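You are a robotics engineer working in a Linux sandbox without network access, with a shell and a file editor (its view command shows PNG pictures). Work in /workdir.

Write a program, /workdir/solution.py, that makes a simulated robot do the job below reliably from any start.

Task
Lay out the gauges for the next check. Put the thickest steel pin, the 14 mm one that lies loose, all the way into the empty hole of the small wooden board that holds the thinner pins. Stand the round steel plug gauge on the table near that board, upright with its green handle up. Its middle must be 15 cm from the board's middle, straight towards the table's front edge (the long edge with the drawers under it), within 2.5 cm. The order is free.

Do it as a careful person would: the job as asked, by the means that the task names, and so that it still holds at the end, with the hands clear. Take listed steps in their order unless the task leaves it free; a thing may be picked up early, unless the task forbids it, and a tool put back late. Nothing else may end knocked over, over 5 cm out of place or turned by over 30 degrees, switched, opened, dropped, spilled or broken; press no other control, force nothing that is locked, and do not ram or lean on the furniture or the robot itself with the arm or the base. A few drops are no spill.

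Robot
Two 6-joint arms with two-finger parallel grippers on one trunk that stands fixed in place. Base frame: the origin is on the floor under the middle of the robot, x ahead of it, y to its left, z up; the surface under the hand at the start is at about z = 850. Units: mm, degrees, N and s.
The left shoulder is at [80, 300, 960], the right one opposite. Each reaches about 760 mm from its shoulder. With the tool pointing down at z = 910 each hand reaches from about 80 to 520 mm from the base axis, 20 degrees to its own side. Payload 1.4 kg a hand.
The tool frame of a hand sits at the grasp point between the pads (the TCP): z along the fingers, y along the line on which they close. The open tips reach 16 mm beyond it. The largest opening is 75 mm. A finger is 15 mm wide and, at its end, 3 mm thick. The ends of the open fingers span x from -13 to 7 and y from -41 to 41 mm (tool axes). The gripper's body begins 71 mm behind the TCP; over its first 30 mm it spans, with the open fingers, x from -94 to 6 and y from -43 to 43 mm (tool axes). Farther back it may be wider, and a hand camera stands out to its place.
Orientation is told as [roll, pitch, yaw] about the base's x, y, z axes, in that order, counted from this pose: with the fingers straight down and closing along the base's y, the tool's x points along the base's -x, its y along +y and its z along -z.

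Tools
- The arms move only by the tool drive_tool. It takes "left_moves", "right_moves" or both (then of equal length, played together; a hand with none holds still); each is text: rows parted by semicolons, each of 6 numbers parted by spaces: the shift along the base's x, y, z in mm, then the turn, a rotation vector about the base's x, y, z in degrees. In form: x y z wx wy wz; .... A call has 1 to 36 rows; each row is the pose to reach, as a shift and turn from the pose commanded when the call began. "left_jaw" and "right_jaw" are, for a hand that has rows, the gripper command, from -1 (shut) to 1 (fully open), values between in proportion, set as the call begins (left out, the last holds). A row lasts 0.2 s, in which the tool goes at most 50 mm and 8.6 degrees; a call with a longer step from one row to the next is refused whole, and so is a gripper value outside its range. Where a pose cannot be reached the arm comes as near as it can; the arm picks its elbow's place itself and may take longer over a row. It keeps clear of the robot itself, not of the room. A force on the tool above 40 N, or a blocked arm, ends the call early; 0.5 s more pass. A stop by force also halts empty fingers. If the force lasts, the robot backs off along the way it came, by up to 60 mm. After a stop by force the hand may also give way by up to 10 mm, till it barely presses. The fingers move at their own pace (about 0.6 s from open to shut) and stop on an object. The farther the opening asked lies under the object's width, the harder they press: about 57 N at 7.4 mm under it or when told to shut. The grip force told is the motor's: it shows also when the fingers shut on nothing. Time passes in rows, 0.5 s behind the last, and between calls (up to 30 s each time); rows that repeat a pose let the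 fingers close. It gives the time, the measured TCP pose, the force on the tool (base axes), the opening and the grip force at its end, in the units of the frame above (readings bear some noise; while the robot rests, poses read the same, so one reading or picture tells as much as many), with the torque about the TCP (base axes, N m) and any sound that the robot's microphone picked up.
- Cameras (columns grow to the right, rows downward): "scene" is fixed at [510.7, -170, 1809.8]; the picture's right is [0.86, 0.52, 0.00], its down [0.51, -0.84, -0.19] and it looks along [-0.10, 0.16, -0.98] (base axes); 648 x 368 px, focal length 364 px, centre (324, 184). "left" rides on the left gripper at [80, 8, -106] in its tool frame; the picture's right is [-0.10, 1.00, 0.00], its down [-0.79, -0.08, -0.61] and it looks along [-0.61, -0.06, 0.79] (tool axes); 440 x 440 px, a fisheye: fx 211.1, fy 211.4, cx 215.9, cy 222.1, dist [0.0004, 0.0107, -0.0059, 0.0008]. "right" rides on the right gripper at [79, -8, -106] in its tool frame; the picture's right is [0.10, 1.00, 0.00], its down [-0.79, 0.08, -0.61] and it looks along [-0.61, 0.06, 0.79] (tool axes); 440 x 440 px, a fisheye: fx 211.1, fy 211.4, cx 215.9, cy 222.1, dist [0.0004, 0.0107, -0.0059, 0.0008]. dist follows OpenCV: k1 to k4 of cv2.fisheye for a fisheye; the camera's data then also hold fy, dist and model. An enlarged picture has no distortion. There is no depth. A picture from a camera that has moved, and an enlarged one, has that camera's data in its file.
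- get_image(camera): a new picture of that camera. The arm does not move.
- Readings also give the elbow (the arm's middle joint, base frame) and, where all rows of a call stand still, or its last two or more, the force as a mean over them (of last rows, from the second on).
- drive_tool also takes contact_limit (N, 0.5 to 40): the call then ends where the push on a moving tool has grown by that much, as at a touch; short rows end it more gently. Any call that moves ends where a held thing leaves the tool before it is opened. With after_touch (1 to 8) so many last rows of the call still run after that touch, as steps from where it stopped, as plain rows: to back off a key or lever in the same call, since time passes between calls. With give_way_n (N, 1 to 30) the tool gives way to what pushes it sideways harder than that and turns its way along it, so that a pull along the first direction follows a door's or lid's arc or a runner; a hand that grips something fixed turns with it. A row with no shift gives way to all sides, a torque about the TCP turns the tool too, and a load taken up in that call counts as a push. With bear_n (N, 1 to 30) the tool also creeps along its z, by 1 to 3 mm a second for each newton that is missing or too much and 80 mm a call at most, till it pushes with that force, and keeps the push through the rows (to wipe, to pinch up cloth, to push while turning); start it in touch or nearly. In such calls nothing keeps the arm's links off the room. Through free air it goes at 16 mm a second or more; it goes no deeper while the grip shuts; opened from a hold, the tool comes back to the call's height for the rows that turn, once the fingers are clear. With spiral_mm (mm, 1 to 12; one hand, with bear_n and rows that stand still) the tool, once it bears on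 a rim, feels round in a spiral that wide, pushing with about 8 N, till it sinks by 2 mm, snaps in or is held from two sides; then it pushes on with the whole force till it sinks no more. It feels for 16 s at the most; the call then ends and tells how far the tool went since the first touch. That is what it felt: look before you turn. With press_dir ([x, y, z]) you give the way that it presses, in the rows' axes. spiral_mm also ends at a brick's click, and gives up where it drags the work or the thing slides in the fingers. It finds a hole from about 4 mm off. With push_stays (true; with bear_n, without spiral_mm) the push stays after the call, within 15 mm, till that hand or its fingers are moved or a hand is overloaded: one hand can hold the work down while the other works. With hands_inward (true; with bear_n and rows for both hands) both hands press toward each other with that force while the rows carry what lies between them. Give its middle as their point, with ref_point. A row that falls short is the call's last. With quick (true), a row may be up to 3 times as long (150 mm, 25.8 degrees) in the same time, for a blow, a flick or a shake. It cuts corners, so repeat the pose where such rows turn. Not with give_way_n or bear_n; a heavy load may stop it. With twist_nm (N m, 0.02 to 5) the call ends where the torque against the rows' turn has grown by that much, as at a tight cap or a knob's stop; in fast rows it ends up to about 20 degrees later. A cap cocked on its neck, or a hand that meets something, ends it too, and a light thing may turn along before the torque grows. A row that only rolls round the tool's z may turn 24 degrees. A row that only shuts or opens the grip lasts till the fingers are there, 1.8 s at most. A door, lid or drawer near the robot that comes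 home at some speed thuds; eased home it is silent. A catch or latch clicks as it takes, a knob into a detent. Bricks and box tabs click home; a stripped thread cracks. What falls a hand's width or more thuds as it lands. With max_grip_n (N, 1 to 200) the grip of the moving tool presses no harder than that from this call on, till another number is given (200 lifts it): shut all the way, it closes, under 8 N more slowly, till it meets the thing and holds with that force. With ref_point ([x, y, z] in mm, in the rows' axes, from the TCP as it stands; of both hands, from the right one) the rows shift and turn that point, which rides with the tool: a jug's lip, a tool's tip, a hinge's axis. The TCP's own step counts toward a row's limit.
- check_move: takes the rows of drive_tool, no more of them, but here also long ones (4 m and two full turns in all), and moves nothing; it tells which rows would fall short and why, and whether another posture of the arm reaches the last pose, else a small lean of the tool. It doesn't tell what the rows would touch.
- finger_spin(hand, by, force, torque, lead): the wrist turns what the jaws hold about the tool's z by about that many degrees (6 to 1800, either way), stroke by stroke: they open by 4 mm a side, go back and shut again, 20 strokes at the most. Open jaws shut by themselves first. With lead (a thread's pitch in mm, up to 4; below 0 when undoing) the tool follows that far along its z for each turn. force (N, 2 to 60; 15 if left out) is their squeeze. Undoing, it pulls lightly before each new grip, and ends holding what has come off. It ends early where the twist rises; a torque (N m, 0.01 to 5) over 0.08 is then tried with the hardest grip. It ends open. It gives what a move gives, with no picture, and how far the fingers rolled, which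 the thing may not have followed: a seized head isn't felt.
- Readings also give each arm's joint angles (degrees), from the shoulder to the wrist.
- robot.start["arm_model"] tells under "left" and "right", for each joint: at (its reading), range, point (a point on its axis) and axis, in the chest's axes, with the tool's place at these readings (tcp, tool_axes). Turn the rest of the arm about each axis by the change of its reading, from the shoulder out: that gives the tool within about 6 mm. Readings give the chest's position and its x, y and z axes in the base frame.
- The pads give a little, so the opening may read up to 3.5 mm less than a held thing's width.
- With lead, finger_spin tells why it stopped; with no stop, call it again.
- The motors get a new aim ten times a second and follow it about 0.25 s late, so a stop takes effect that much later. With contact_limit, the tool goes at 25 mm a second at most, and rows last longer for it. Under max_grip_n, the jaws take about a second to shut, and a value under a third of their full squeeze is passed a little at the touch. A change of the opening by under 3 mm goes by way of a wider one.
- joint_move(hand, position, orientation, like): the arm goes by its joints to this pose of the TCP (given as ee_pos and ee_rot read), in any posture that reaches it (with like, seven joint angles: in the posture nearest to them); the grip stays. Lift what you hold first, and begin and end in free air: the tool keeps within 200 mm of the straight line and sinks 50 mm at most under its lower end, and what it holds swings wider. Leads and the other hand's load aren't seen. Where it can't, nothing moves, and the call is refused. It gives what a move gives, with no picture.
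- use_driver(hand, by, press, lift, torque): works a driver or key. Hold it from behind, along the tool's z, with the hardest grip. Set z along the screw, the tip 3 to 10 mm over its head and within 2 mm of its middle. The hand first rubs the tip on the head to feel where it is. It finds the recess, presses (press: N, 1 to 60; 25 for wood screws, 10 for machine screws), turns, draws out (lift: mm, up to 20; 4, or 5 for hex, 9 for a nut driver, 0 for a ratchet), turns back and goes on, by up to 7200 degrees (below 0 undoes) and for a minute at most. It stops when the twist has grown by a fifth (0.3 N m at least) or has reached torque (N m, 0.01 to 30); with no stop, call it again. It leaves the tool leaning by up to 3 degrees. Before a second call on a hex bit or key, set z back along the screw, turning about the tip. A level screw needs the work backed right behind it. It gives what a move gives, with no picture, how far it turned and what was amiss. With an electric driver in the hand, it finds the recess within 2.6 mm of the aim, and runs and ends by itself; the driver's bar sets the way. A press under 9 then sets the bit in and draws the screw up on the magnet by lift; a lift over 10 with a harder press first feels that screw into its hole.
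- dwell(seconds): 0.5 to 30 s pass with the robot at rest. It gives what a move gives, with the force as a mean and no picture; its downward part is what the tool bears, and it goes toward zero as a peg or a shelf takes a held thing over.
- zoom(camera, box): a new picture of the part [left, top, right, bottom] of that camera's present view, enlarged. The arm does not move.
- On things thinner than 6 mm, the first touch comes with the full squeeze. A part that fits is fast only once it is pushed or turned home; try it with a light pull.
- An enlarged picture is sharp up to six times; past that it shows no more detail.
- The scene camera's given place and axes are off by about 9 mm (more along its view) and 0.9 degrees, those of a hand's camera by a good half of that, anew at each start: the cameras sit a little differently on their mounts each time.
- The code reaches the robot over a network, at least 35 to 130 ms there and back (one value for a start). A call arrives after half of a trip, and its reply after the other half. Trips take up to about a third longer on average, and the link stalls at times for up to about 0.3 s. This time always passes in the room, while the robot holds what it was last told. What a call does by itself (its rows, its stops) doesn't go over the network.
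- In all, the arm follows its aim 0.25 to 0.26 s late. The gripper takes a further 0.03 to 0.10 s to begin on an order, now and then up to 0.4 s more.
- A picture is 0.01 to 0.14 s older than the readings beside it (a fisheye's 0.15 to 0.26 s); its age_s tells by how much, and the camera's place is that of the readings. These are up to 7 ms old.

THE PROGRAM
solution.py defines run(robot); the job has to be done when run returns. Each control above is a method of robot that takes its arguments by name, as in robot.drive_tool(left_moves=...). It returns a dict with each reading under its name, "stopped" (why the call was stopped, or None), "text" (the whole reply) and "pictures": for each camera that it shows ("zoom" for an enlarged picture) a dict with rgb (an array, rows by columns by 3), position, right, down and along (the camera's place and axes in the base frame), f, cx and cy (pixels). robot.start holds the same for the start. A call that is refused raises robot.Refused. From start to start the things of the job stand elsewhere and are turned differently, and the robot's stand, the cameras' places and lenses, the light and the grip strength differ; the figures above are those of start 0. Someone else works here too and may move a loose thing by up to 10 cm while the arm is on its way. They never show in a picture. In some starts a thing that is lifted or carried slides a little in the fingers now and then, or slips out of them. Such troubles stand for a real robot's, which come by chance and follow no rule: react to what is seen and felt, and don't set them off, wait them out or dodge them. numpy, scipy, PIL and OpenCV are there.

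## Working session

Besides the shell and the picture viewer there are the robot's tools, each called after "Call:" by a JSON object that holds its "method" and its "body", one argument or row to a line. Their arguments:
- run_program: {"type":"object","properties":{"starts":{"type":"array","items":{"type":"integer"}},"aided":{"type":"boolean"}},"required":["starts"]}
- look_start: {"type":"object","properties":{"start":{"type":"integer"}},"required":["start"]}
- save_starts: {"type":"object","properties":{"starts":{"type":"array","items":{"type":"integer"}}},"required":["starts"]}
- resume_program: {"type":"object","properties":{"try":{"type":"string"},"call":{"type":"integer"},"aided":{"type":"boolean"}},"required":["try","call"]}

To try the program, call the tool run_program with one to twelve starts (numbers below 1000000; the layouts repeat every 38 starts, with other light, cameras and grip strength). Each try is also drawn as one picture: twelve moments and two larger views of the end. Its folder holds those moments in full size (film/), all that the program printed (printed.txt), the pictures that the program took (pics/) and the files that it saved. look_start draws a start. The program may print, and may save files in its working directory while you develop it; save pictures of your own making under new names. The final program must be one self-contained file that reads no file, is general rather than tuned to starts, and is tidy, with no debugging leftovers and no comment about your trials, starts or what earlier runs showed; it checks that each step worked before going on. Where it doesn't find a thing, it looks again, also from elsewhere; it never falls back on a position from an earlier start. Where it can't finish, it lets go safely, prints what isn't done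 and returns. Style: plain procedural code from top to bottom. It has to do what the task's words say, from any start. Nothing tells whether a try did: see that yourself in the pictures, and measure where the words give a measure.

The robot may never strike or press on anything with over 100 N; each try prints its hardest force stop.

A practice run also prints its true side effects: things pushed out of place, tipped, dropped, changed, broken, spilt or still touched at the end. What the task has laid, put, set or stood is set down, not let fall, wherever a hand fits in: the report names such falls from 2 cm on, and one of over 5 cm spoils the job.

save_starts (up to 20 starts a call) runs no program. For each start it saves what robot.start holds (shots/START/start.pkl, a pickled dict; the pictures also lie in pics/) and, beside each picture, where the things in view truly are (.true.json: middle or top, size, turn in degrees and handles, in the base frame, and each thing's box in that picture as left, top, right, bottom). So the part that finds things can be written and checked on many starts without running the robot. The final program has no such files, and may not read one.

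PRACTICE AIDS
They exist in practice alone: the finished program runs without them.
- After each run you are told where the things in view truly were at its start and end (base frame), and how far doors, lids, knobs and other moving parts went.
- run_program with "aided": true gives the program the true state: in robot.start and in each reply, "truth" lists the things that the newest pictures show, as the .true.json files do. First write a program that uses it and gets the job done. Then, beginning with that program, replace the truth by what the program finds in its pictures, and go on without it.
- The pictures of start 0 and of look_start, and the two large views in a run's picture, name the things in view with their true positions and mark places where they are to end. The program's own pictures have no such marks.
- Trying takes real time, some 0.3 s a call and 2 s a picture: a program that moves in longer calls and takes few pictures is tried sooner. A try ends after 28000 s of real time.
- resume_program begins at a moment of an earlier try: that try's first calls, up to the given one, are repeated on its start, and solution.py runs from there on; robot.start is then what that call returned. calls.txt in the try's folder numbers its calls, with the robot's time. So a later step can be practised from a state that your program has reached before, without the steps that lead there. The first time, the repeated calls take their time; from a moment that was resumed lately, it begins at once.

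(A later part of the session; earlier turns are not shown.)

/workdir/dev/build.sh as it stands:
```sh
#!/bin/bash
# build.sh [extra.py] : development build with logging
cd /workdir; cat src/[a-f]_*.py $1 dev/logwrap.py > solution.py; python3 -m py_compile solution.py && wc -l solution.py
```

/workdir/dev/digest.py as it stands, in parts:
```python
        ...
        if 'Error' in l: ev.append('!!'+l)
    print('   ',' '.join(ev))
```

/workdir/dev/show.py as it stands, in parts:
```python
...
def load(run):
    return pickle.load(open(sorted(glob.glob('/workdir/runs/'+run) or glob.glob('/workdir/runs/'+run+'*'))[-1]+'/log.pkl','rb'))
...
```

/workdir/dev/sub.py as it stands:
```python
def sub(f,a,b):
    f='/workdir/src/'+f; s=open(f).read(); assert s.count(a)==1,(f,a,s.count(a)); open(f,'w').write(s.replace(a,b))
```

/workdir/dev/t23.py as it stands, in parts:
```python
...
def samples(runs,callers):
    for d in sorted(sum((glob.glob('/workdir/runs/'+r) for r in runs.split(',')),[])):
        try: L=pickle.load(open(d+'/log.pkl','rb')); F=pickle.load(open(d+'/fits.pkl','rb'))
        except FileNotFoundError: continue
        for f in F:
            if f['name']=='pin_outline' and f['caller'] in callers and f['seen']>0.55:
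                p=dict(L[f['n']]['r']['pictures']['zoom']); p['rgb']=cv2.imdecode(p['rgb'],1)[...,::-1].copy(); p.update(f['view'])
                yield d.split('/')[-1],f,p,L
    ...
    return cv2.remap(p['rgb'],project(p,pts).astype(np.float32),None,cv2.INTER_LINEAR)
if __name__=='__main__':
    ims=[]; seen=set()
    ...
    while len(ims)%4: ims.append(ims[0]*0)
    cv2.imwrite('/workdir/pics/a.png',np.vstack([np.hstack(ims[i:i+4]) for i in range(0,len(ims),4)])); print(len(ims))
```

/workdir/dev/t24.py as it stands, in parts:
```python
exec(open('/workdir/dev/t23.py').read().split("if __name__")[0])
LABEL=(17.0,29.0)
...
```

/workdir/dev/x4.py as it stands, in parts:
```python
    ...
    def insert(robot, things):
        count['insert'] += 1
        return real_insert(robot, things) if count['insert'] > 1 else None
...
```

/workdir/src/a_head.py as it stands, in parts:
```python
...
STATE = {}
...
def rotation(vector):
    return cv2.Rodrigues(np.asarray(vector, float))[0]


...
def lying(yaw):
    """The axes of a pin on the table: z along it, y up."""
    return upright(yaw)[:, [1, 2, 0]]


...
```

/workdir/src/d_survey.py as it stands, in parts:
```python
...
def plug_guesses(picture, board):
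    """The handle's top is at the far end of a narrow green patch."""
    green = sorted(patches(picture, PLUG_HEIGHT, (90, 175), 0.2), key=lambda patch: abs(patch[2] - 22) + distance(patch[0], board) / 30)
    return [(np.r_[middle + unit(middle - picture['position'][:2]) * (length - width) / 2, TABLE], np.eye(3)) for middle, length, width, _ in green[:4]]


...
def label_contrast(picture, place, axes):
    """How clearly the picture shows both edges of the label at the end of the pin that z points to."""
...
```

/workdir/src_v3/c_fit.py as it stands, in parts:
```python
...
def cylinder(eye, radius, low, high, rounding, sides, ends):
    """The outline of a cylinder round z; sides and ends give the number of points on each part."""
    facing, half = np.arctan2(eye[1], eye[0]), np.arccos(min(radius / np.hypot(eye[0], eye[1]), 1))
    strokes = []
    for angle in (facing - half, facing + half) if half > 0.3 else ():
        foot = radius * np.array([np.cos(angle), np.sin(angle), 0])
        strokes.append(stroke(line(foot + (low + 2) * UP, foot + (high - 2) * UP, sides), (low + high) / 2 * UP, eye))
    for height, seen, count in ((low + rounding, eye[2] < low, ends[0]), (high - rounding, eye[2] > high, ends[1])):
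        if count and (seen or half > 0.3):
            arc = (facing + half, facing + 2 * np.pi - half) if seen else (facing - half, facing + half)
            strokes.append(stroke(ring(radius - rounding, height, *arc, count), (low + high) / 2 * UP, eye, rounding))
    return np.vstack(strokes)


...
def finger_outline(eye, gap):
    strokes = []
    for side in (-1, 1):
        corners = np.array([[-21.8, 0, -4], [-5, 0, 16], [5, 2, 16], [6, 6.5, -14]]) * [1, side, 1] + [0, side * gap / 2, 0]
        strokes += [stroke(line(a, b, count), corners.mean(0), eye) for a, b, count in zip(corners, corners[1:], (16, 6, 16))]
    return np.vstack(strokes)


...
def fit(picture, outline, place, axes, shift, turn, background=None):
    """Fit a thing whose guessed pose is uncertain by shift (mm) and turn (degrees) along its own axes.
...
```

Call:
{"method": "run_program", "body": {
  "starts": [0,7,34,11],
  "aided": true
}}

```text
start 0: the program ran to its end; ended at 28 s after 20 calls; force stops 0; side effects: none; picture: runs/027_start0/film.png
truly, at the start (base frame, mm): pin gauge middle [435.0, 150.0, 857.0], turned -90.0 degrees; 14 mm hole top [630.0, -34.0, 858.0], turned -90.0 degrees; plug gauge middle [583.0, -250.0, 912.0], turned 21.0 degrees; loading table top [690.0, 271.0, 850.0], turned -90.0 degrees; tool holder middle [380.0, -505.0, 937.0], turned -90.0 degrees; tool holder rack middle [485.0, -505.0, 881.0], turned 0.0 degrees; tool holder middle [520.0, -505.0, 945.0], turned -90.0 degrees; tool holder middle [590.0, -505.0, 949.0], turned -90.0 degrees; right table drawer middle [482.0, -60.0, 726.0], slid to 0.0 (shut 0.0, open 320.0); pin gauge middle [630.0, 94.0, 893.0], turned -90.0 degrees; pin gauge middle [630.0, 62.0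, 893.0], turned -90.0 degrees; left table drawer middle [482.0, 590.0, 726.0], slid to 0.0 (shut 0.0, open 320.0); pin gauge middle [630.0, 30.0, 893.0], turned -90.0 degrees; pin gauge block middle [630.0, 30.0, 865.0], turned -90.0 degrees; pin gauge middle [630.0, -2.0, 893.0], turned -90.0 degrees; bronze sleeve middle [825.0, -350.0, 877.0], turned -70.0 degrees
truly, at the end (base frame, mm): pin gauge middle [435.0, 150.0, 857.0], turned -90.0 degrees; 14 mm hole top [630.0, -34.0, 858.0], turned -90.0 degrees; plug gauge middle [528.0, -169.0, 912.0], turned 19.0 degrees; loading table top [690.0, 271.0, 850.0], turned -90.0 degrees; tool holder middle [380.0, -505.0, 937.0], turned -90.0 degrees; tool holder middle [520.0, -505.0, 945.0], turned -90.0 degrees; tool holder rack middle [485.0, -505.0, 881.0], turned 0.0 degrees; tool holder middle [590.0, -505.0, 949.0], turned -90.0 degrees
truly, parts that move: right table drawer slides from 0 (shut) to 320 (open) mm: 0 at the start, 0 to 0 on the way, 0 at the end; left table drawer slides from 0 (shut) to 320 (open) mm: 0 at the start, 0 to 0 on the way, 0 at the end; cycle start button slides from 0 (shut) to 4 (open) mm: -0 at the start, -0 to -0 on the way, -0 at the end; tilt minus button slides from 0 (shut) to 4 (open) mm: -0 at the start, -0 to -0 on the way, -0 at the end
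    return _nx.concatenate(arrs, 0, dtype=dtype, casting=casting)
           ~~~~~~~~~~~~~~~^^^^^^^^^^^^^^^^^^^^^^^^^^^^^^^^^^^^^^^
ValueError: need at least one array to concatenate

start 7: the program ran to its end; ended at 300 s after 191 calls; force stops 0; side effects: none; picture: runs/027_start7/film.png
truly, at the start (base frame, mm): pin gauge middle [435.0, 200.0, 857.0], turned -90.0 degrees; 14 mm hole top [630.0, 16.0, 858.0], turned -90.0 degrees; plug gauge middle [476.0, -186.0, 912.0], turned -153.0 degrees; loading table top [690.0, 321.0, 850.0], turned -90.0 degrees; tool holder middle [380.0, -455.0, 937.0], turned -90.0 degrees; tool holder rack middle [485.0, -455.0, 881.0], turned 0.0 degrees; tool holder middle [520.0, -455.0, 945.0], turned -90.0 degrees; tool holder middle [590.0, -455.0, 949.0], turned -90.0 degrees; pin gauge middle [630.0, 144.0, 893.0], turned -90.0 degrees; pin gauge middle [630.0, 112.0, 893.0], turned -90.0 degrees; pin gauge middle [630.0, 80.0, 893.0], turned -90.0 degrees; pin gauge block middle [630.0, 80.0, 865.0], turned -90.0 degrees; right table drawer middle [482.0, -10.0, 726.0], slid to 0.0 (shut 0.0, open 320.0); pin gauge middle [630.0, 48.0, 893.0], turned -90.0 degrees; left table drawer middle [482.0, 640.0, 726.0], slid to 0.0 (shut 0.0, open 320.0); bronze sleeve middle [825.0, -300.0, 877.0], turned -70.0 degrees
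truly, at the end (base frame, mm): pin gauge middle [625.0, 14.0, 893.0], turned -16.0 degrees; 14 mm hole top [625.0, 14.0, 858.0], turned -92.0 degrees; plug gauge middle [479.0, 76.0, 912.0], turned -131.0 degrees; loading table top [690.0, 321.0, 850.0], turned -90.0 degrees; tool holder middle [380.0, -455.0, 937.0], turned -90.0 degrees; tool holder middle [520.0, -455.0, 945.0], turned -90.0 degrees; tool holder rack middle [485.0, -455.0, 881.0], turned 0.0 degrees; tool holder middle [590.0, -455.0, 949.0], turned -90.0 degrees; pin gauge middle [629.0, 142.0, 893.0], turned -92.0 degrees
truly, parts that move: right table drawer slides from 0 (shut) to 320 (open) mm: 0 at the start, 0 to 0 on the way, 0 at the end; left table drawer slides from 0 (shut) to 320 (open) mm: 0 at the start, 0 to 0 on the way, 0 at the end

start 34: the program ran to its end; ended at 170 s after 106 calls; force stops 0; side effects: none; picture: runs/027_start34/film.png
truly, at the start (base frame, mm): pin gauge middle [485.0, 100.0, 857.0], turned -90.0 degrees; 14 mm hole top [680.0, -84.0, 858.0], turned -90.0 degrees; plug gauge middle [577.0, -95.0, 912.0], turned 55.0 degrees; loading table top [740.0, 221.0, 850.0], turned -90.0 degrees; tool holder middle [430.0, -555.0, 937.0], turned -90.0 degrees; right table drawer middle [532.0, -110.0, 726.0], slid to 0.0 (shut 0.0, open 320.0); tool holder rack middle [535.0, -555.0, 881.0], turned 0.0 degrees; tool holder middle [570.0, -555.0, 945.0], turned -90.0 degrees; left table drawer middle [532.0, 540.0, 726.0], slid to 0.0 (shut 0.0, open 320.0); tool holder middle [640.0, -555.0, 949.0], turned -90.0 degrees; pin gauge middle [680.0, -52.0, 893.0], turned -90.0 degrees; pin gauge middle [680.0, 44.0, 893.0],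 turned -90.0 degrees; pin gauge middle [680.0, -20.0, 893.0], turned -90.0 degrees; pin gauge block middle [680.0, -20.0, 865.0], turned -90.0 degrees; pin gauge middle [680.0, 12.0, 893.0], turned -90.0 degrees
truly, at the end (base frame, mm): pin gauge middle [674.0, -85.0, 893.0], turned -21.0 degrees; 14 mm hole top [674.0, -85.0, 858.0], turned -92.0 degrees; plug gauge middle [526.0, -16.0, 912.0], turned 65.0 degrees; loading table top [740.0, 221.0, 850.0], turned -90.0 degrees; tool holder middle [430.0, -555.0, 937.0], turned -90.0 degrees; tool holder middle [570.0, -555.0, 945.0], turned -90.0 degrees; tool holder rack middle [535.0, -555.0, 881.0], turned 0.0 degrees; tool holder middle [640.0, -555.0, 949.0], turned -90.0 degrees
truly, parts that move: right table drawer slides from 0 (shut) to 320 (open) mm: 0 at the start, 0 to 0 on the way, 0 at the end; left table drawer slides from 0 (shut) to 320 (open) mm: 0 at the start, 0 to 0 on the way, 0 at the end

start 11: the program ran to its end; ended at 208 s after 134 calls; force stops 0; side effects: none; picture: runs/027_start11/film.png
truly, at the start (base frame, mm): pin gauge middle [385.0, 100.0, 857.0], turned -90.0 degrees; 14 mm hole top [580.0, -84.0, 858.0], turned -90.0 degrees; plug gauge middle [447.0, -268.0, 912.0], turned -97.0 degrees; loading table top [640.0, 221.0, 850.0], turned -90.0 degrees; tool holder middle [330.0, -555.0, 937.0], turned -90.0 degrees; right table drawer middle [432.0, -110.0, 726.0], slid to 0.0 (shut 0.0, open 320.0); tool holder rack middle [435.0, -555.0, 881.0], turned 0.0 degrees; left table drawer middle [432.0, 540.0, 726.0], slid to 0.0 (shut 0.0, open 320.0); tool holder middle [470.0, -555.0, 945.0], turned -90.0 degrees; pin gauge middle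 [580.0, 44.0, 893.0], turned -90.0 degrees; pin gauge middle [580.0, 12.0, 893.0], turned -90.0 degrees; tool holder middle [540.0, -555.0, 949.0], turned -90.0 degrees; pin gauge middle [580.0, -20.0, 893.0], turned -90.0 degrees; pin gauge block middle [580.0, -20.0, 865.0], turned -90.0 degrees; pin gauge middle [580.0, -52.0, 893.0], turned -90.0 degrees; parts tray middle [687.0, 575.0, 867.0], turned -90.0 degrees
truly, at the end (base frame, mm): pin gauge middle [574.0, -85.0, 893.0], turned 0.0 degrees; 14 mm hole top [574.0, -85.0, 858.0], turned -92.0 degrees; plug gauge middle [431.0, -20.0, 912.0], turned -58.0 degrees; loading table top [640.0, 221.0, 850.0], turned -90.0 degrees; tool holder middle [330.0, -555.0, 937.0], turned -90.0 degrees; tool holder middle [470.0, -555.0, 945.0], turned -90.0 degrees; tool holder rack middle [435.0, -555.0, 881.0], turned 0.0 degrees; tool holder middle [540.0, -555.0, 949.0], turned -90.0 degrees; pin gauge middle [575.0, -53.0, 893.0], turned -92.0 degrees
truly, parts that move: right table drawer slides from 0 (shut) to 320 (open) mm: 0 at the start, 0 to 0 on the way, 0 at the end; left table drawer slides from 0 (shut) to 320 (open) mm: 0 at the start, 0 to 0 on the way, 0 at the end
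```

```bash
cd /workdir; tail -32 runs/027_start0/notes.txt | cut -c1-190 | grep -v "\^\^\|~~~"; python3 dev/digest.py "027_start7,027_start34,027_start11"
```

```text
 18 TRUE pin [435.0, 150.0, 857.0] yaw -90.0 tilt 90; plug [528.0, -169.0, 912.0] yaw 19.0 tilt 0
 19 fit board_and_hole [644.7  21.8 881. ] d [-1.3 -3.2  1. ] [ 0.  -0.3 -0. ] seen 0.92
Traceback (most recent call last):
  File "solution.py", line 1058, in run
    _run(L)
  File "solution.py", line 992, in run
    things = find_things(robot, depth is None and rounds_left > 3)
  File "solution.py", line 567, in find_things
    survey(robot, camera, things, with_pin)
  File "solution.py", line 550, in survey
    plug = confirm(robot, camera, plug_guesses(picture, board[0]), plug_outline, 100, [2 * shift, 2 * shift, height], [tilt, tilt, 0.01], 0.45)
  File "solution.py", line 527, in confirm
    *pose, seen = fit(look(robot, camera, [place], size), outline, place, axes, shift, turn)
  File "solution.py", line 405, in fit
    poses = np.vstack([np.zeros(6)] + [search(picture, edge_field(right, down), outline, place, axes, spread, random) for _ in range(3)])
  File "solution.py", line 347, in search
    edges = outline((picture['position'] - place) @ axes)
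  File "solution.py", line 283, in plug_outline
    return np.vstack([rim, cylinder(eye, DISC_RADIUS, 0, DISC_HEIGHT, 1.0, 6, (20, 0)),
  File "solution.py", line 270, in cylinder
    return np.vstack(strokes)
ValueError: need at least one array to concatenate

== 027_start7 calibra: 92-92 confirm:board_and_hole 85-97 confirm:plug 86-93 confirm:pin 99-99 move_pl:plug 12-80 pick_pi:pin 89-98 hand_ov:pin_top 71-84 see_pin:pin 67-82 see_boa:board_and_hole 78-91 see_pin:pin_top 67-85 see_boa:board 70-70
    L-0.01 R11[ -6 -265  0] L0.01 R24[ -50 -188  1 ] !!35 STOPPED stopped in row 14 (right hand): the held thing left the tool; the commanded pose is L-0.0 R43[ -53 -188  1] !!54 STOPPED stopped in row 14 (right hand): the held thing left the tool; the commanded pose is L0.02 R62[ -52 -185  1 ] !!73 STOPPED stopped in row 18 (right hand): the held thing left the tool; the commanded pose is L0.01 R81[ -39 -105  1] L-0.01 R100[-1 -2 1] grip('left',(1,-1,8,0)) !!112 STOPPED stopped in row 8 (left hand): the held thing left the tool; the commanded pose is n L-0.01 R119[-1 -2 1] grip('left',(1,-1,8,0)) o59 o25 o3 o7 o3 o3 o2 Ldown 0.02 t-62,-7,89 t5,-5,14 t5,-0,-0 t-3,-1,-3 t-6,-0,-16 t-5,-2,-23 t0,-0,-22 END 21.54 [ 1.7 -1.1  1.6] held [20.5  0.1 16.7] TILT 0
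== 027_start11 calibra: 94-94 confirm:board_and_hole 80-95 confirm:plug 3-82 confirm:pin 99-99 move_pl:plug 69-80 pick_pi:pin 93-98 hand_ov:pin_top 76-81 see_pin:pin 71-78 see_boa:board_and_hole 87-90 see_pin:pin_top 74-87 see_boa:board 70-70
    L-0.03 R11[ 16 -245  -3] L0.01 R30[ -0 -13 -1] L0.03 R50[ 33 -79 -2] L0.03 R70[ 0 0 -1] grip('left',(1,-1,8,0)) o71 o24 o4 o2 Ldown 0.02 t-11,-13,72 t1,-6,10 t4,0,0 t-4,1,-3 t-10,2,-18 t-9,1,-26 t-3,0,-22 END 21.94 [ 4.6  1.1 -1.8] held [13.3  0.5 12.2] TILT 0
== 027_start34 calibra: 93-94 confirm:board_and_hole 81-92 confirm:plug 4-83 confirm:pin 97-98 move_pl:plug 75-83 pick_pi:pin 81-97 hand_ov:pin_top 65-89 see_pin:pin 67-85 see_boa:board_and_hole 85-90 see_pin:pin_top 69-90 see_boa:board 76-76
    L0.0 R11[ 48 -74  0] L-0.01 R31[-4 4 0] grip('left',(1,-1,22,0)) o51 o16 o7 o2 Ldown 0.03 t-9,4,80 t4,0,9 t7,1,-0 t2,1,-0 t0,1,-2 t1,-1,11 t3,-1,-1 t-7,-1,-4 t-10,0,-13 t-8,-0,-19 t-2,-0,-22 END 22.07 [-1.3  5.9  0.7] held [26.8 -0.9 11.9] TILT 0
```

```bash
cd /workdir; python3 - <<'E'
import sys; sys.path.insert(0,'/workdir/dev')
from sub import sub
sub('c_fit.py',"""    strokes = []
    for angle in (facing""","""    strokes = [np.zeros((0, 6))]
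    for angle in (facing""")
E
cat > dev/t26.py <<'E'
exec(open('/workdir/dev/t23.py').read().split("if __name__")[0])
import warnings; warnings.simplefilter('error')
note_fit=dbg=lambda *a:None
rng=np.random.default_rng(0); bad={}
for o in (pin_outline,pin_top_outline,plug_outline,board_outline,board_and_hole_outline,lambda e:finger_outline(e,75)):
    for k in range(3000):
        eye=rng.normal(size=3)*rng.choice([3,30,300,1000],3)
        if np.linalg.norm(eye)<135: continue
        try:
            e=o(eye); assert len(e)>3 and np.isfinite(e).all()
        except Exception as x: bad.setdefault((o.__name__,repr(x)[:50]),[]).append(eye.round())
print({k:(len(v),v[:2]) for k,v in bad.items()})
L=pickle.load(open('/workdir/runs/027_start0/log.pkl','rb'))
def pic(n,c):
    p=dict(L[n]['r']['pictures'][c]); p['rgb']=cv2.imdecode(p['rgb'],1)[...,::-1].copy(); return p
S=pic(18,'scene'); g=plug_guesses(S,np.array([644.,22,880])); print([x[0] for x in g]); Z=pic(20,'zoom')
r=fit(Z,plug_outline,*g[0],[12,12,3],[.5,.5,.01]); print(r[0],r[2]); cv2.imwrite('/workdir/pics/a.png',Z['rgb'][...,::-1])
for k in range(40):
    o=[pin_outline,pin_top_outline,plug_outline,board_and_hole_outline][k%4]; P=np.array([520,-170,850.])+rng.normal(size=3)*rng.choice([5,100,1500]); A=[np.eye(3),lying(rng.uniform(0,360)),rotation(rng.normal(size=3))][k%3]
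    q=dict(Z) if k%5 else dict(Z,rgb=Z['rgb']*0+100)
    try: r=fit(q,o,P,A,[12,12,3],[4,4,.01]); assert np.isfinite(r[0]).all(); label_contrast(q,P,A)
    except Exception as x: print(k,o.__name__,P.round(),repr(x)[:100])
E
python3 dev/t26.py
```

```text
{('pin_top_outline', 'AssertionError()'): (48, [array([  -2.,    0., -256.]), array([  -3.,    5., -175.])])}
[array([ 541.96686755, -178.25527856,  850.        ]), array([750.16388043, 513.39936295, 850.        ])]
[ 541.83730805 -177.27051282  851.74500388] 0.8147726417561755Exception ignored in: <_io.FileIO name='/workdir/runs/027_start0/log.pkl' mode='rb' closefd=True>
Traceback (most recent call last):
  File "/workdir/dev/t26.py", line 13, in <module>
    L=pickle.load(open('/workdir/runs/027_start0/log.pkl','rb'))
ResourceWarning: unclosed file <_io.BufferedReader name='/workdir/runs/027_start0/log.pkl'>
```

```bash
cd /workdir; cat > dev/x6.py <<'E'

def experiment(robot):
    g = globals(); real = towards_label; done = []
    def wrong(picture, pin):
        if not done: done.append(1); STATE['label side'] = -STATE['label side']
        return real(picture, pin)
    g.update(towards_label=wrong)
    _main(robot)
_main = run
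E
dev/build.sh dev/x6.py
```

```text
1072 solution.py
```

Call:
{"method": "run_program", "body": {
  "starts": [0,7,34,11,20],
  "aided": true
}}

```text
start 0: the program ran to its end; ended at 322 s after 199 calls; force stops 0; side effects: none; picture: runs/028_start0/film.png
truly, at the start (base frame, mm): pin gauge middle [435.0, 150.0, 857.0], turned -90.0 degrees; 14 mm hole top [630.0, -34.0, 858.0], turned -90.0 degrees; plug gauge middle [583.0, -250.0, 912.0], turned 21.0 degrees; loading table top [690.0, 271.0, 850.0], turned -90.0 degrees; tool holder middle [380.0, -505.0, 937.0], turned -90.0 degrees; tool holder rack middle [485.0, -505.0, 881.0], turned 0.0 degrees; tool holder middle [520.0, -505.0, 945.0], turned -90.0 degrees; tool holder middle [590.0, -505.0, 949.0], turned -90.0 degrees; right table drawer middle [482.0, -60.0, 726.0], slid to 0.0 (shut 0.0, open 320.0); pin gauge middle [630.0, 94.0, 893.0], turned -90.0 degrees; pin gauge middle [630.0, 62.0, 893.0], turned -90.0 degrees; left table drawer middle [482.0, 590.0, 726.0], slid to 0.0 (shut 0.0, open 320.0); pin gauge middle [630.0, 30.0, 893.0], turned -90.0 degrees; pin gauge block middle [630.0, 30.0, 865.0], turned -90.0 degrees; pin gauge middle [630.0, -2.0, 893.0], turned -90.0 degrees; bronze sleeve middle [825.0, -350.0, 877.0], turned -70.0 degrees
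truly, at the end (base frame, mm): pin gauge middle [626.0, -34.0, 893.0], turned 143.0 degrees; 14 mm hole top [626.0, -34.0, 858.0], turned -91.0 degrees; plug gauge middle [482.0, 35.0, 912.0], turned 62.0 degrees; loading table top [690.0, 271.0, 850.0], turned -90.0 degrees; tool holder middle [380.0, -505.0, 937.0], turned -90.0 degrees; tool holder middle [520.0, -505.0, 945.0], turned -90.0 degrees; tool holder rack middle [485.0, -505.0, 881.0], turned 0.0 degrees; tool holder middle [590.0, -505.0, 949.0], turned -90.0 degrees
truly, parts that move: right table drawer slides from 0 (shut) to 320 (open) mm: 0 at the start, 0 to 0 on the way, 0 at the end; left table drawer slides from 0 (shut) to 320 (open) mm: 0 at the start, 0 to 0 on the way, 0 at the end; cycle start button slides from 0 (shut) to 4 (open) mm: -0 at the start, -0 to -0 on the way, -0 at the end

start 7: the program ran to its end; ended at 247 s after 138 calls; force stops 0; side effects: none; picture: runs/028_start7/film.png
truly, at the start (base frame, mm): pin gauge middle [435.0, 200.0, 857.0], turned -90.0 degrees; 14 mm hole top [630.0, 16.0, 858.0], turned -90.0 degrees; plug gauge middle [476.0, -186.0, 912.0], turned -153.0 degrees; loading table top [690.0, 321.0, 850.0], turned -90.0 degrees; tool holder middle [380.0, -455.0, 937.0], turned -90.0 degrees; tool holder rack middle [485.0, -455.0, 881.0], turned 0.0 degrees; tool holder middle [520.0, -455.0, 945.0], turned -90.0 degrees; tool holder middle [590.0, -455.0, 949.0], turned -90.0 degrees; pin gauge middle [630.0, 144.0, 893.0], turned -90.0 degrees; pin gauge middle [630.0, 112.0, 893.0], turned -90.0 degrees; pin gauge middle [630.0, 80.0, 893.0], turned -90.0 degrees; pin gauge block middle [630.0, 80.0, 865.0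], turned -90.0 degrees; right table drawer middle [482.0, -10.0, 726.0], slid to 0.0 (shut 0.0, open 320.0); pin gauge middle [630.0, 48.0, 893.0], turned -90.0 degrees; left table drawer middle [482.0, 640.0, 726.0], slid to 0.0 (shut 0.0, open 320.0); bronze sleeve middle [825.0, -300.0, 877.0], turned -70.0 degrees
truly, at the end (base frame, mm): pin gauge middle [625.0, 15.0, 893.0], turned 164.0 degrees; 14 mm hole top [625.0, 15.0, 858.0], turned -92.0 degrees; plug gauge middle [480.0, 80.0, 912.0], turned -126.0 degrees; loading table top [690.0, 321.0, 850.0], turned -90.0 degrees; tool holder middle [380.0, -455.0, 937.0], turned -90.0 degrees; tool holder middle [520.0, -455.0, 945.0], turned -90.0 degrees; tool holder rack middle [485.0, -455.0, 881.0], turned 0.0 degrees; tool holder middle [590.0, -455.0, 949.0], turned -90.0 degrees
truly, parts that move: right table drawer slides from 0 (shut) to 320 (open) mm: 0 at the start, 0 to 0 on the way, 0 at the end; left table drawer slides from 0 (shut) to 320 (open) mm: 0 at the start, 0 to 0 on the way, 0 at the end

start 34: the program ran to its end; ended at 252 s after 150 calls; force stops 0; side effects: none; picture: runs/028_start34/film.png
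truly, at the start (base frame, mm): pin gauge middle [485.0, 100.0, 857.0], turned -90.0 degrees; 14 mm hole top [680.0, -84.0, 858.0], turned -90.0 degrees; plug gauge middle [577.0, -95.0, 912.0], turned 55.0 degrees; loading table top [740.0, 221.0, 850.0], turned -90.0 degrees; tool holder middle [430.0, -555.0, 937.0], turned -90.0 degrees; right table drawer middle [532.0, -110.0, 726.0], slid to 0.0 (shut 0.0, open 320.0); tool holder rack middle [535.0, -555.0, 881.0], turned 0.0 degrees; tool holder middle [570.0, -555.0, 945.0], turned -90.0 degrees; left table drawer middle [532.0, 540.0, 726.0], slid to 0.0 (shut 0.0, open 320.0); tool holder middle [640.0, -555.0, 949.0], turned -90.0 degrees; pin gauge middle [680.0, -52.0, 893.0], turned -90.0 degrees; pin gauge middle [680.0, 44.0, 893.0], turned -90.0 degrees; pin gauge middle [680.0, -20.0, 893.0], turned -90.0 degrees; pin gauge block middle [680.0, -20.0, 865.0], turned -90.0 degrees; pin gauge middle [680.0, 12.0, 893.0], turned -90.0 degrees
truly, at the end (base frame, mm): pin gauge middle [679.0, -87.0, 893.0], turned 119.0 degrees; 14 mm hole top [679.0, -87.0, 858.0], turned -91.0 degrees; plug gauge middle [527.0, -14.0, 912.0], turned 66.0 degrees; loading table top [740.0, 221.0, 850.0], turned -90.0 degrees; tool holder middle [430.0, -555.0, 937.0], turned -90.0 degrees; tool holder middle [570.0, -555.0, 945.0], turned -90.0 degrees; tool holder rack middle [535.0, -555.0, 881.0], turned 0.0 degrees; tool holder middle [640.0, -555.0, 949.0], turned -90.0 degrees
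truly, parts that move: right table drawer slides from 0 (shut) to 320 (open) mm: 0 at the start, 0 to 0 on the way, 0 at the end; left table drawer slides from 0 (shut) to 320 (open) mm: 0 at the start, 0 to 0 on the way, 0 at the end

start 11: the program ran to its end; ended at 992 s after 537 calls; force stops 0; side effects: none; picture: runs/028_start11/film.png
truly, at the start (base frame, mm): pin gauge middle [385.0, 100.0, 857.0], turned -90.0 degrees; 14 mm hole top [580.0, -84.0, 858.0], turned -90.0 degrees; plug gauge middle [447.0, -268.0, 912.0], turned -97.0 degrees; loading table top [640.0, 221.0, 850.0], turned -90.0 degrees; tool holder middle [330.0, -555.0, 937.0], turned -90.0 degrees; right table drawer middle [432.0, -110.0, 726.0], slid to 0.0 (shut 0.0, open 320.0); tool holder rack middle [435.0, -555.0, 881.0], turned 0.0 degrees; left table drawer middle [432.0, 540.0, 726.0], slid to 0.0 (shut 0.0, open 320.0); tool holder middle [470.0, -555.0, 945.0], turned -90.0 degrees; pin gauge middle [580.0, 44.0, 893.0], turned -90.0 degrees; pin gauge middle [580.0, 12.0, 893.0], turned -90.0 degrees; tool holder middle [540.0, -555.0, 949.0], turned -90.0 degrees; pin gauge middle [580.0, -20.0, 893.0], turned -90.0 degrees; pin gauge block middle [580.0, -20.0, 865.0], turned -90.0 degrees; pin gauge middle [580.0, -52.0, 893.0], turned -90.0 degrees; parts tray middle [687.0, 575.0, 867.0], turned -90.0 degrees
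truly, at the end (base frame, mm): pin gauge middle [400.0, 173.0, 857.0], turned 66.0 degrees; 14 mm hole top [580.0, -84.0, 858.0], turned -90.0 degrees; plug gauge middle [432.0, -20.0, 912.0], turned -70.0 degrees; loading table top [640.0, 221.0, 850.0], turned -90.0 degrees; right table drawer middle [432.0, -110.0, 726.0], slid to 0.0 (shut 0.0, open 320.0); pin gauge middle [580.0, -52.0, 893.0], turned -90.0 degrees; pin gauge middle [580.0, -20.0, 893.0], turned -90.0 degrees; pin gauge block middle [580.0, -20.0, 865.0], turned -90.0 degrees; pin gauge middle [580.0, 12.0, 893.0], turned -90.0 degrees; tool holder middle [330.0, -555.0, 937.0], turned -90.0 degrees; pin gauge middle [580.0, 44.0, 893.0], turned -90.0 degrees; tool holder rack middle [435.0, -555.0, 881.0], turned 0.0 degrees; tool holder middle [470.0, -555.0, 945.0], turned -90.0 degrees
truly, parts that move: right table drawer slides from 0 (shut) to 320 (open) mm: 0 at the start, 0 to 0 on the way, 0 at the end; left table drawer slides from 0 (shut) to 320 (open) mm: 0 at the start, 0 to 0 on the way, 0 at the end
Not done: the 14 mm pin is not all the way in its hole.

start 20: the program ran to its end; ended at 707 s after 413 calls; force stops 0; side effects: none; picture: runs/028_start20/film.png
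truly, at the start (base frame, mm): pin gauge middle [385.0, 100.0, 857.0], turned -90.0 degrees; 14 mm hole top [580.0, -84.0, 858.0], turned -90.0 degrees; plug gauge middle [404.0, -199.0, 912.0], turned 47.0 degrees; loading table top [640.0, 221.0, 850.0], turned -90.0 degrees; right table drawer middle [432.0, -110.0, 726.0], slid to 0.0 (shut 0.0, open 320.0); tool holder rack middle [435.0, -555.0, 881.0], turned 0.0 degrees; tool holder middle [330.0, -555.0, 937.0], turned -90.0 degrees; tool holder middle [470.0, -555.0, 945.0], turned -90.0 degrees; left table drawer middle [432.0, 540.0, 726.0], slid to 0.0 (shut 0.0, open 320.0); tool holder middle [540.0, -555.0, 949.0], turned -90.0 degrees; pin gauge middle [580.0, -52.0, 893.0], turned -90.0 degrees; pin gauge middle [580.0, 44.0, 893.0], turned -90.0 degrees; pin gauge middle [580.0, -20.0, 893.0], turned -90.0 degrees; pin gauge block middle [580.0, -20.0, 865.0], turned -90.0 degrees; pin gauge middle [580.0, 12.0, 893.0], turned -90.0 degrees; bronze sleeve middle [780.0, -310.0, 877.0], turned -90.0 degrees
truly, at the end (base frame, mm): pin gauge middle [343.0, 183.0, 857.0], turned -112.0 degrees; 14 mm hole top [580.0, -84.0, 858.0], turned -90.0 degrees; plug gauge middle [432.0, -18.0, 912.0], turned 57.0 degrees; loading table top [640.0, 221.0, 850.0], turned -90.0 degrees; right table drawer middle [432.0, -110.0, 726.0], slid to 0.0 (shut 0.0, open 320.0); pin gauge middle [580.0, -52.0, 893.0], turned -90.0 degrees; pin gauge middle [580.0, -20.0, 893.0], turned -90.0 degrees; pin gauge block middle [580.0, -20.0, 865.0], turned -90.0 degrees; pin gauge middle [580.0, 12.0, 893.0], turned -90.0 degrees; pin gauge middle [580.0, 44.0, 893.0], turned -90.0 degrees; tool holder middle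 [330.0, -555.0, 937.0], turned -90.0 degrees; tool holder rack middle [435.0, -555.0, 881.0], turned 0.0 degrees; tool holder middle [470.0, -555.0, 945.0], turned -90.0 degrees; left table drawer middle [432.0, 540.0, 726.0], slid to 0.0 (shut 0.0, open 320.0)
truly, parts that move: right table drawer slides from 0 (shut) to 320 (open) mm: 0 at the start, 0 to 0 on the way, 0 at the end; left table drawer slides from 0 (shut) to 320 (open) mm: 0 at the start, 0 to 0 on the way, 0 at the end
Not done: the 14 mm pin is not all the way in its hole.
```

```bash
cd /workdir; python3 dev/digest.py "028*"
```

```text
== 028_start0 calibra: 91-92 confirm:board_and_hole 79-91 confirm:plug 4-94 confirm:pin 96-98 move_pl:plug 33-78 pick_pi:pin 76-98 hand_ov:pin_top 71-89 see_pin:pin 69-74 see_boa:board_and_hole 76-80 see_pin:pin_top 78-84 see_boa:board 75-75
    L0.01 R12[ 102 -281  1] L-0.0 R25[ 22 -284  0] L-0.0 R44[1 4 2] grip('left',(1,1,8,0)) !!56 STOPPED stopped in row 9 (left hand): the held thing left the tool; the commanded pose is n L-0.04 R63[1 3 2] grip('left',(1,1,8,0)) L0.06 R82[1 4 2] grip('left',(1,1,8,0)) o48 o24 o3 o3 o2 Ldown 0.47 !!121 LAY right [428.4 -84.5 866.6] L-0.55 R133[1 4 2] grip('left',(1,1,30,0)) o59 o21 o4 o3 o2 Ldown 0.03 t-37,-13,85 t6,-2,16 t4,-0,-1 t-3,1,-3 t-5,0,-9 t-4,1,-21 t-1,-0,-22 END 22.24 [4.1 4.6 2.7] held [20.5 -0.1 10.6] TILT 0
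== 028_start7 calibra: 92-92 confirm:board_and_hole 87-97 confirm:plug 82-93 confirm:pin 96-99 move_pl:plug 77-77 pick_pi:pin 81-97 hand_ov:pin_top 71-95 see_pin:pin 72-88 see_boa:board_and_hole 80-92 see_pin:pin_top 65-89 see_boa:board 71-71
    L-0.01 R11[ -6 -265  0] L-0.0 R30[-0 0 2 ] grip('left',(1,1,8,0)) o60 o28 o4 o2 Ldown 0.42 !!66 LAY right [400.4 -40.6 866.6] L-0.6 R78[-0 0 2] grip('left',(1,1,15,0)) o81 o32 o2 Ldown 0.01 t-66,-5,78 t4,-1,14 t5,3,0 t-4,2,-3 t-5,2,-14 t-4,1,-22 t1,-0,-22 END 21.85 [2.3 0.9 2.1] held [22.7  0.1 14. ] TILT 0
== 028_start11 calibra: 94-94 confirm:board_and_hole 93-96 confirm:plug 76-82 confirm:pin 98-99 move_pl:plug 73-80 pick_pi:pin 80-96 hand_ov:pin_top 72-90 see_pin:pin 78-78
    L-0.03 R11[ 16 -245  -3] L0.01 R30[ 2 -12 -1] L0.01 R49[ 1 0 -1] grip('left',(1,1,8,0)) o68 o22 o3 o1 Ldown 0.43 !!85 LAY right [370.9 143.6 866.6] !!92 REACH right hand out of reach, approached as far as the arm can: row 6 (row 6: the arm woul L-0.61 R97[ 1 2 -1] grip('left',(1,1,8,0)) !!111 REACH right hand out of reach, approached as far as the arm can: row 3 (row 3: the arm woul !!112 REACH right hand out of reach, approached as far as the arm can: row 1 (row 1: joint 4, 6 a !!112 LAY left [373.4 177.8 866.7] !!118 REACH right hand out of reach, approached as far as the arm can: row 1 (row 1: joint 4, 6 a L-0.74 R123[ 1 0 -1] grip('left',(1,1,8,0)) !!137 REACH right hand out of reach, approached as far as the arm can: row 1 (row 1: joint 4, 6 a !!138 REACH right hand out of reach, approached as far as the arm can: row 1 (row 1: joint 4, 6 a !!138 LAY left [373.  179.2 866.7] !!144 REACH right hand out of reach, approached as far as the arm can: row 1 (row 1: joint 4, 6 a L-0.78 R149[ 1 0 -1] grip('left',(1,1,8,0)) !!163 REACH right hand out of reach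, approached as far as the arm can: row 1 (row 1: joint 4, 6 a !!164 REACH right hand out of reach, approached as far as the arm can: row 1 (row 1: joint 4, 6 a !!164 LAY left [372.5 179.3 866.7] !!170 REACH right hand out of reach, approached as far as the arm can: row 1 (row 1: joint 4, 6 a L-0.79 R175[ 1 0 -1] grip('left',(1,1,8,0)) !!189 REACH right hand out of reach, approached as far as the arm can: row 1 (row 1: joint 4, 6 a !!190 REACH right hand out of reach, approached as far as the arm can: row 1 (row 1: joint 4, 6 a !!190 LAY left [372.3 180.1 866.7] !!196 REACH right hand out of reach, approached as far as the arm can: row 1 (row 1: joint 4, 6 a L-0.78 R201[ 1 0 -1] grip('left',(1,1,8,0)) !!215 REACH right hand out of reach, approached as far as the arm can: row 1 (row 1: joint 4, 6 a !!216 REACH right hand out of reach, approached as far as the arm can: row 1 (row 1: joint 4, 6 a !!216 LAY left [372.3 179.4 866.7] !!222 REACH right hand out of reach, approached as far as the arm can: row 1 (row 1: joint 4, 6 a L-0.76 R227[ 1 0 -1] grip('left',(1,1,8,0)) !!241 REACH right hand out of reach, approached as far as the arm can: row 1 (row 1: joint 4, 6 a !!242 REACH right hand out of reach, approached as far as the arm can: row 1 (row 1: joint 4, 6 a !!242 LAY left [372.3 179.4 866.7] !!248 REACH right hand out of reach, approached as far as the arm can: row 1 (row 1: joint 4, 6 a L-0.81 R253[ 1 0 -1] grip('left',(1,1,8,0)) !!267 REACH right hand out of reach, approached as far as the arm can: row 1 (row 1: joint 4, 6 a !!268 REACH right hand out of reach, approached as far as the arm can: row 1 (row 1: joint 4, 6 a !!268 LAY left [371.8 180.2 866.7] !!274 REACH right hand out of reach, approached as far as the arm can: row 1 (row 1: joint 4, 6 a L-0.8 R279[ 1 0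 -1] grip('left',(1,1,8,0)) !!293 REACH right hand out of reach, approached as far as the arm can: row 1 (row 1: joint 4, 6 a !!294 REACH right hand out of reach, approached as far as the arm can: row 1 (row 1: joint 4, 6 a !!294 LAY left [373.1 179.1 866.7] !!300 REACH right hand out of reach, approached as far as the arm can: row 1 (row 1: joint 4, 6 a L-0.82 R305[ 1 0 -1] grip('left',(1,1,8,0)) !!319 REACH right hand out of reach, approached as far as the arm can: row 1 (row 1: joint 4, 6 a !!320 REACH right hand out of reach, approached as far as the arm can: row 1 (row 1: joint 4, 6 a !!320 LAY left [371.9 179.6 866.7] !!326 REACH right hand out of reach, approached as far as the arm can: row 1 (row 1: joint 4, 6 a L-0.67 R331[ 1 0 -1] grip('left',(1,1,8,0)) !!345 REACH right hand out of reach, approached as far as the arm can: row 1 (row 1: joint 4, 6 a !!346 REACH right hand out of reach, approached as far as the arm can: row 1 (row 1: joint 4, 6 a !!346 LAY left [372.2 180.1 866.7] !!352 REACH right hand out of reach, approached as far as the arm can: row 1 (row 1: joint 4, 6 a L-0.72 R357[ 1 0 -1] grip('left',(1,1,8,0)) !!371 REACH right hand out of reach, approached as far as the arm can: row 1 (row 1: joint 4, 6 a !!372 REACH right hand out of reach, approached as far as the arm can: row 1 (row 1: joint 4, 6 a !!372 LAY left [372.6 179.4 866.7] !!378 REACH right hand out of reach, approached as far as the arm can: row 1 (row 1: joint 4, 6 a L-0.75 R383[ 1 0 -1] grip('left',(1,1,8,0)) !!397 REACH right hand out of reach, approached as far as the arm can: row 1 (row 1: joint 4, 6 a !!398 REACH right hand out of reach, approached as far as the arm can: row 1 (row 1: joint 4, 6 a !!398 LAY left [371.1 179.9 866.7] !!404 REACH right hand out of reach, approached as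 far as the arm can: row 1 (row 1: joint 4, 6 a L-0.76 R409[ 1 0 -1] grip('left',(1,1,8,0)) !!423 REACH right hand out of reach, approached as far as the arm can: row 1 (row 1: joint 4, 6 a !!424 REACH right hand out of reach, approached as far as the arm can: row 1 (row 1: joint 4, 6 a !!424 LAY left [372.2 179.5 866.7] !!430 REACH right hand out of reach, approached as far as the arm can: row 1 (row 1: joint 4, 6 a L-0.74 R435[ 1 0 -1] grip('left',(1,1,8,0)) !!449 REACH right hand out of reach, approached as far as the arm can: row 1 (row 1: joint 4, 6 a !!450 REACH right hand out of reach, approached as far as the arm can: row 1 (row 1: joint 4, 6 a !!450 LAY left [372.2 179.5 866.7] !!456 REACH right hand out of reach, approached as far as the arm can: row 1 (row 1: joint 4, 6 a L-0.81 R461[ 1 0 -1] grip('left',(1,1,8,0)) !!475 REACH right hand out of reach, approached as far as the arm can: row 1 (row 1: joint 4, 6 a !!476 REACH right hand out of reach, approached as far as the arm can: row 1 (row 1: joint 4, 6 a !!476 LAY left [371.5 179.7 866.6] !!482 REACH right hand out of reach, approached as far as the arm can: row 1 (row 1: joint 4, 6 a L-0.85 R487[ 1 0 -1] grip('left',(1,1,8,0)) !!501 REACH right hand out of reach, approached as far as the arm can: row 1 (row 1: joint 4, 6 a !!502 REACH right hand out of reach, approached as far as the arm can: row 1 (row 1: joint 4, 6 a !!502 LAY left [371.5 179.8 866.7] !!508 REACH right hand out of reach, approached as far as the arm can: row 1 (row 1: joint 4, 6 a L-0.8 R513[ 1 0 -1] grip('left',(1,1,8,0)) !!527 REACH right hand out of reach, approached as far as the arm can: row 1 (row 1: joint 4, 6 a !!528 REACH right hand out of reach, approached as far as the arm can: row 1 (row 1: joint 4, 6 a !!528 LAY left [372.1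 180.1 866.7] !!534 REACH right hand out of reach, approached as far as the arm can: row 1 (row 1: joint 4, 6 a END None [ 1.4  0.1 -1.5] held [22.7  0.1 14. ] TILT 90
== 028_start20 calibra: 95-96 confirm:board_and_hole 76-83 confirm:plug 0-71 confirm:pin 7-95 move_pl:plug 76-83 pick_pi:pin 51-96 hand_ov:pin_top 83-87 see_pin:pin 79-79
    L-0.02 R12[ -32 -180  3] !!23 STOPPED stopped in row 16 (right hand): the held thing left the tool; the commanded pose is L-0.01 R32[ -36 -135   2] L-0.0 R52[-3 3  2] grip('left',(1,1,8,0)) o52 o26 o2 Ldown 0.36 !!85 LAY right [366.  138.9 866.6] !!92 REACH right hand out of reach, approached as far as the arm can: row 3 (row 3: the arm woul L-0.64 R98[-2 2 2] grip('left',(1,1,8,0)) !!112 REACH right hand out of reach, approached as far as the arm can: row 1 (row 1: the arm woul !!113 REACH right hand out of reach, approached as far as the arm can: row 20 (row 20: the arm wo !!113 LAY left [367.1 175.3 867.1] !!119 REACH right hand out of reach, approached as far as the arm can: row 19 (row 19: the arm wo L-0.74 R125[-2 2 2] grip('left',(1,1,8,0)) !!139 REACH right hand out of reach, approached as far as the arm can: row 1 (row 1: the arm woul !!140 REACH right hand out of reach, approached as far as the arm can: row 20 (row 20: the arm wo !!140 LAY left [372.1 173.3 866.7] !!146 REACH right hand out of reach, approached as far as the arm can: row 19 (row 19: the arm wo L-0.67 R152[-2 2 2] grip('left',(1,1,8,0)) !!166 REACH right hand out of reach, approached as far as the arm can: row 1 (row 1: the arm woul !!167 REACH right hand out of reach, approached as far as the arm can: row 20 (row 20: the arm wo !!167 LAY left [371.9 173.5 866.7] !!173 REACH right hand out of reach, approached as far as the arm can: row 19 (row 19: the arm wo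 L-0.67 R183[-2 2 2] grip('left',(1,1,8,0)) !!197 REACH right hand out of reach, approached as far as the arm can: row 1 (row 1: the arm woul !!198 REACH right hand out of reach, approached as far as the arm can: row 20 (row 20: the arm wo !!198 LAY left [368.  175.  866.7] !!204 REACH right hand out of reach, approached as far as the arm can: row 19 (row 19: the arm wo L-0.7 R214[-2 2 2] grip('left',(1,1,8,0)) !!228 REACH right hand out of reach, approached as far as the arm can: row 1 (row 1: the arm woul !!229 REACH right hand out of reach, approached as far as the arm can: row 20 (row 20: the arm wo !!229 LAY left [368.1 175.  866.7] !!235 REACH right hand out of reach, approached as far as the arm can: row 20 (row 20: the arm wo L-0.58 R245[-3  2 2] grip('left',(1,1,8,0)) !!257 REACH right hand out of reach, approached as far as the arm can: row 20 (row 20: the arm wo L-0.67 R263[-2 2 2] grip('left',(1,1,8,0)) !!269 REACH right hand out of reach, approached as far as the arm can: row 19 (row 19: the arm wo L-0.65 R279[-2 2 2] grip('left',(1,1,8,0)) !!285 REACH right hand out of reach, approached as far as the arm can: row 20 (row 20: the arm wo L-0.66 R291[-2 2 2] grip('left',(1,1,8,0)) !!297 REACH right hand out of reach, approached as far as the arm can: row 19 (row 19: the arm wo L-0.6 R303[-2 2 2] grip('left',(1,1,8,0)) !!309 REACH right hand out of reach, approached as far as the arm can: row 20 (row 20: the arm wo L-0.58 R319[-2 2 2] grip('left',(1,1,8,0)) !!325 REACH right hand out of reach, approached as far as the arm can: row 19 (row 19: the arm wo L-0.6 R331[-2 2 2] grip('left',(1,1,8,0)) !!337 REACH right hand out of reach, approached as far as the arm can: row 20 (row 20: the arm wo L-0.63 R343[-2 2 2] grip('left',(1,1,8,0)) !!349 REACH right hand out of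 reach, approached as far as the arm can: row 20 (row 20: the arm wo L-0.65 R355[-2 2 2] grip('left',(1,1,8,0)) !!361 REACH right hand out of reach, approached as far as the arm can: row 19 (row 19: the arm wo L-0.67 R367[-3 2 2] grip('left',(1,1,8,0)) !!373 REACH right hand out of reach, approached as far as the arm can: row 20 (row 20: the arm wo L-0.6 R383[-2 2 2] grip('left',(1,1,8,0)) !!389 REACH right hand out of reach, approached as far as the arm can: row 20 (row 20: the arm wo L-0.62 R395[-2 2 2] grip('left',(1,1,8,0)) !!409 REACH right hand out of reach, approached as far as the arm can: row 20 (row 20: the arm wo END None [-3.   2.9  2.2] held [22.7  0.1 14. ] TILT 90
== 028_start34 calibra: 93-94 confirm:board_and_hole 80-92 confirm:plug 4-83 confirm:pin 97-99 move_pl:plug 78-83 pick_pi:pin 62-97 hand_ov:pin_top 74-94 see_pin:pin 66-82 see_boa:board_and_hole 83-89 see_pin:pin_top 74-86 see_boa:board 85-85
    L0.0 R11[ 48 -74  0] L0.0 R31[-3 6 0] grip('left',(1,1,8,0)) o55 o24 o6 o3 o3 o1 Ldown 0.18 !!73 LAY right [453.9 -86.1 866.6] L-0.63 R86[-3 6 1 ] grip('left',(1,1,30,0)) o64 o25 o5 o2 Ldown 0.02 t-13,4,84 t1,1,14 t4,-1,-1 t-6,0,-7 t-8,-1,-16 t-3,-1,-19 t0,-0,-23 END 22.88 [-3.1  8.9  0.9] held [28.1 -0.4 11.5] TILT 0
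```

```bash
cd /workdir; sed -i "s/print('   ',' '.join(ev))/t=' '.join(ev); print('   ',t if len(t)<1100 else t[:800]+' ... '+t[-250:])/" dev/digest.py; python3 - <<'E'
import pickle,numpy as np
for d,ns in (('028_start11',(85,86,87,88,89,90,91,92,111,112)),('028_start20',(88,89,91,92,112,113))):
    L=pickle.load(open('/workdir/runs/%s/log.pkl'%d,'rb'))
    for n in ns:
        e=L[n]; r=e['r']; k=e['kw']
        print(n,[x for x in e['stack'] if x not in('send','move','call')][0],[x for x in k if 'moves' in x],len(k.get('right_moves','').split(';')),np.round(r['right_ee_pos']),np.round(r['right_ee_rot']),np.round(r['right_joint angles']))
        for l in r['text'].split('\n'):
            if 'out of reach' in l: print('     ',l[60:420])
E
```

```text
Traceback (most recent call last):
  File "<stdin>", line 6, in <module>
KeyError: 'right_ee_pos'
```

```bash
cd /workdir; python3 - <<'E'
import pickle,numpy as np
for d,ns in (('028_start11',(86,87,88,89,90,91,92,111,112)),('028_start20',(89,91,92,112))):
    L=pickle.load(open('/workdir/runs/%s/log.pkl'%d,'rb'))
    for n in ns:
        e=L[n]; r=e['r']; k=e['kw']
        if 'right_ee_pos' not in r: continue
        print(n,[x for x in e['stack'] if x not in('send','move','call')][0],[x for x in k if 'moves' in x],len(k.get('right_moves','').split(';')),np.round(r['right_ee_pos']),np.round(r['right_ee_rot']),np.round(r['right_joint angles']))
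        for l in r['text'].split('\n'):
            if 'out of reach' in l: print('     ',l[60:460])
E
```

```text
86 lay_pin ['right_moves'] 36 [ 320.  133. 1019.] [ -9.  18. 171.] [  68.   41.    0.   46.   80.  105. -106.]
87 lay_pin ['right_moves'] 19 [328. 150. 891.] [ -0.  17. 172.] [  69.   55.    0.   49.   71.  107. -104.]
88 lay_pin ['right_moves'] 17 [328. 149. 885.] [ -2.  17. 172.] [  69.   52.    0.   55.   66.  106. -104.]
89 set_jaws ['right_moves'] 1 [328. 140. 886.] [ -0.  17. 172.] [  69.   52.    0.   55.   69.  107. -104.]
90 lay_pin ['right_moves'] 10 [316. 152. 887.] [ -0.   9. 173.] [  68.   57.    0.   44.   76.   99. -106.]
91 park ['right_moves'] 36 [ 243. -162.  980.] [  74.   20. -124.] [  84.    7.    0.  139.   88.  154. -102.]
92 park ['right_moves'] 23 [ 266. -182.  934.] [  82.    0. -126.] [  76.   24.    0.  140.   86.  158. -109.]
      ow 6 (row 6: the arm would meet the robot's body; short by 9.0 mm and 3.0 degrees)
111 hand_over ['right_moves'] 26 [ 270. -165.  942.] [  83.    3. -123.] [  76.   24.    0.  138.   87.  160. -108.]
      ow 3 (row 3: the arm would meet the robot's body; short by 8.0 mm and 2.0 degrees)
112 park ['right_moves'] 36 [ 268. -165.  942.] [  83.    3. -123.] [  76.   24.    0.  138.   87.  160. -108.]
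      ow 1 (row 1: joint 4, 6 at its end (1 is at the shoulder); short by 4.0 mm and 1.0 degrees)
89 set_jaws ['right_moves'] 1 [358. 130. 866.] [  2.  25. 172.] [  67.   54.    0.   59.   62.  114. -106.]
91 park ['right_moves'] 36 [ 257. -160.  952.] [  80.    3. -118.] [  80.   16.    0.  141.   84.  160. -115.]
92 park ['right_moves'] 18 [ 261. -167.  932.] [  83.   -4. -120.] [  78.   24.    0.  140.   85.  160. -115.]
      ow 3 (row 3: the arm would meet the robot's body; short by 11.0 mm and 4.0 degrees)
112 hand_over ['right_moves'] 27 [ 261. -167.  932.] [  83.   -4. -120.] [  78.   24.    0.  140.   85.  160. -114.]
      ow 1 (row 1: the arm would meet the robot's body; short by 10.0 mm and 2.0 degrees)
```

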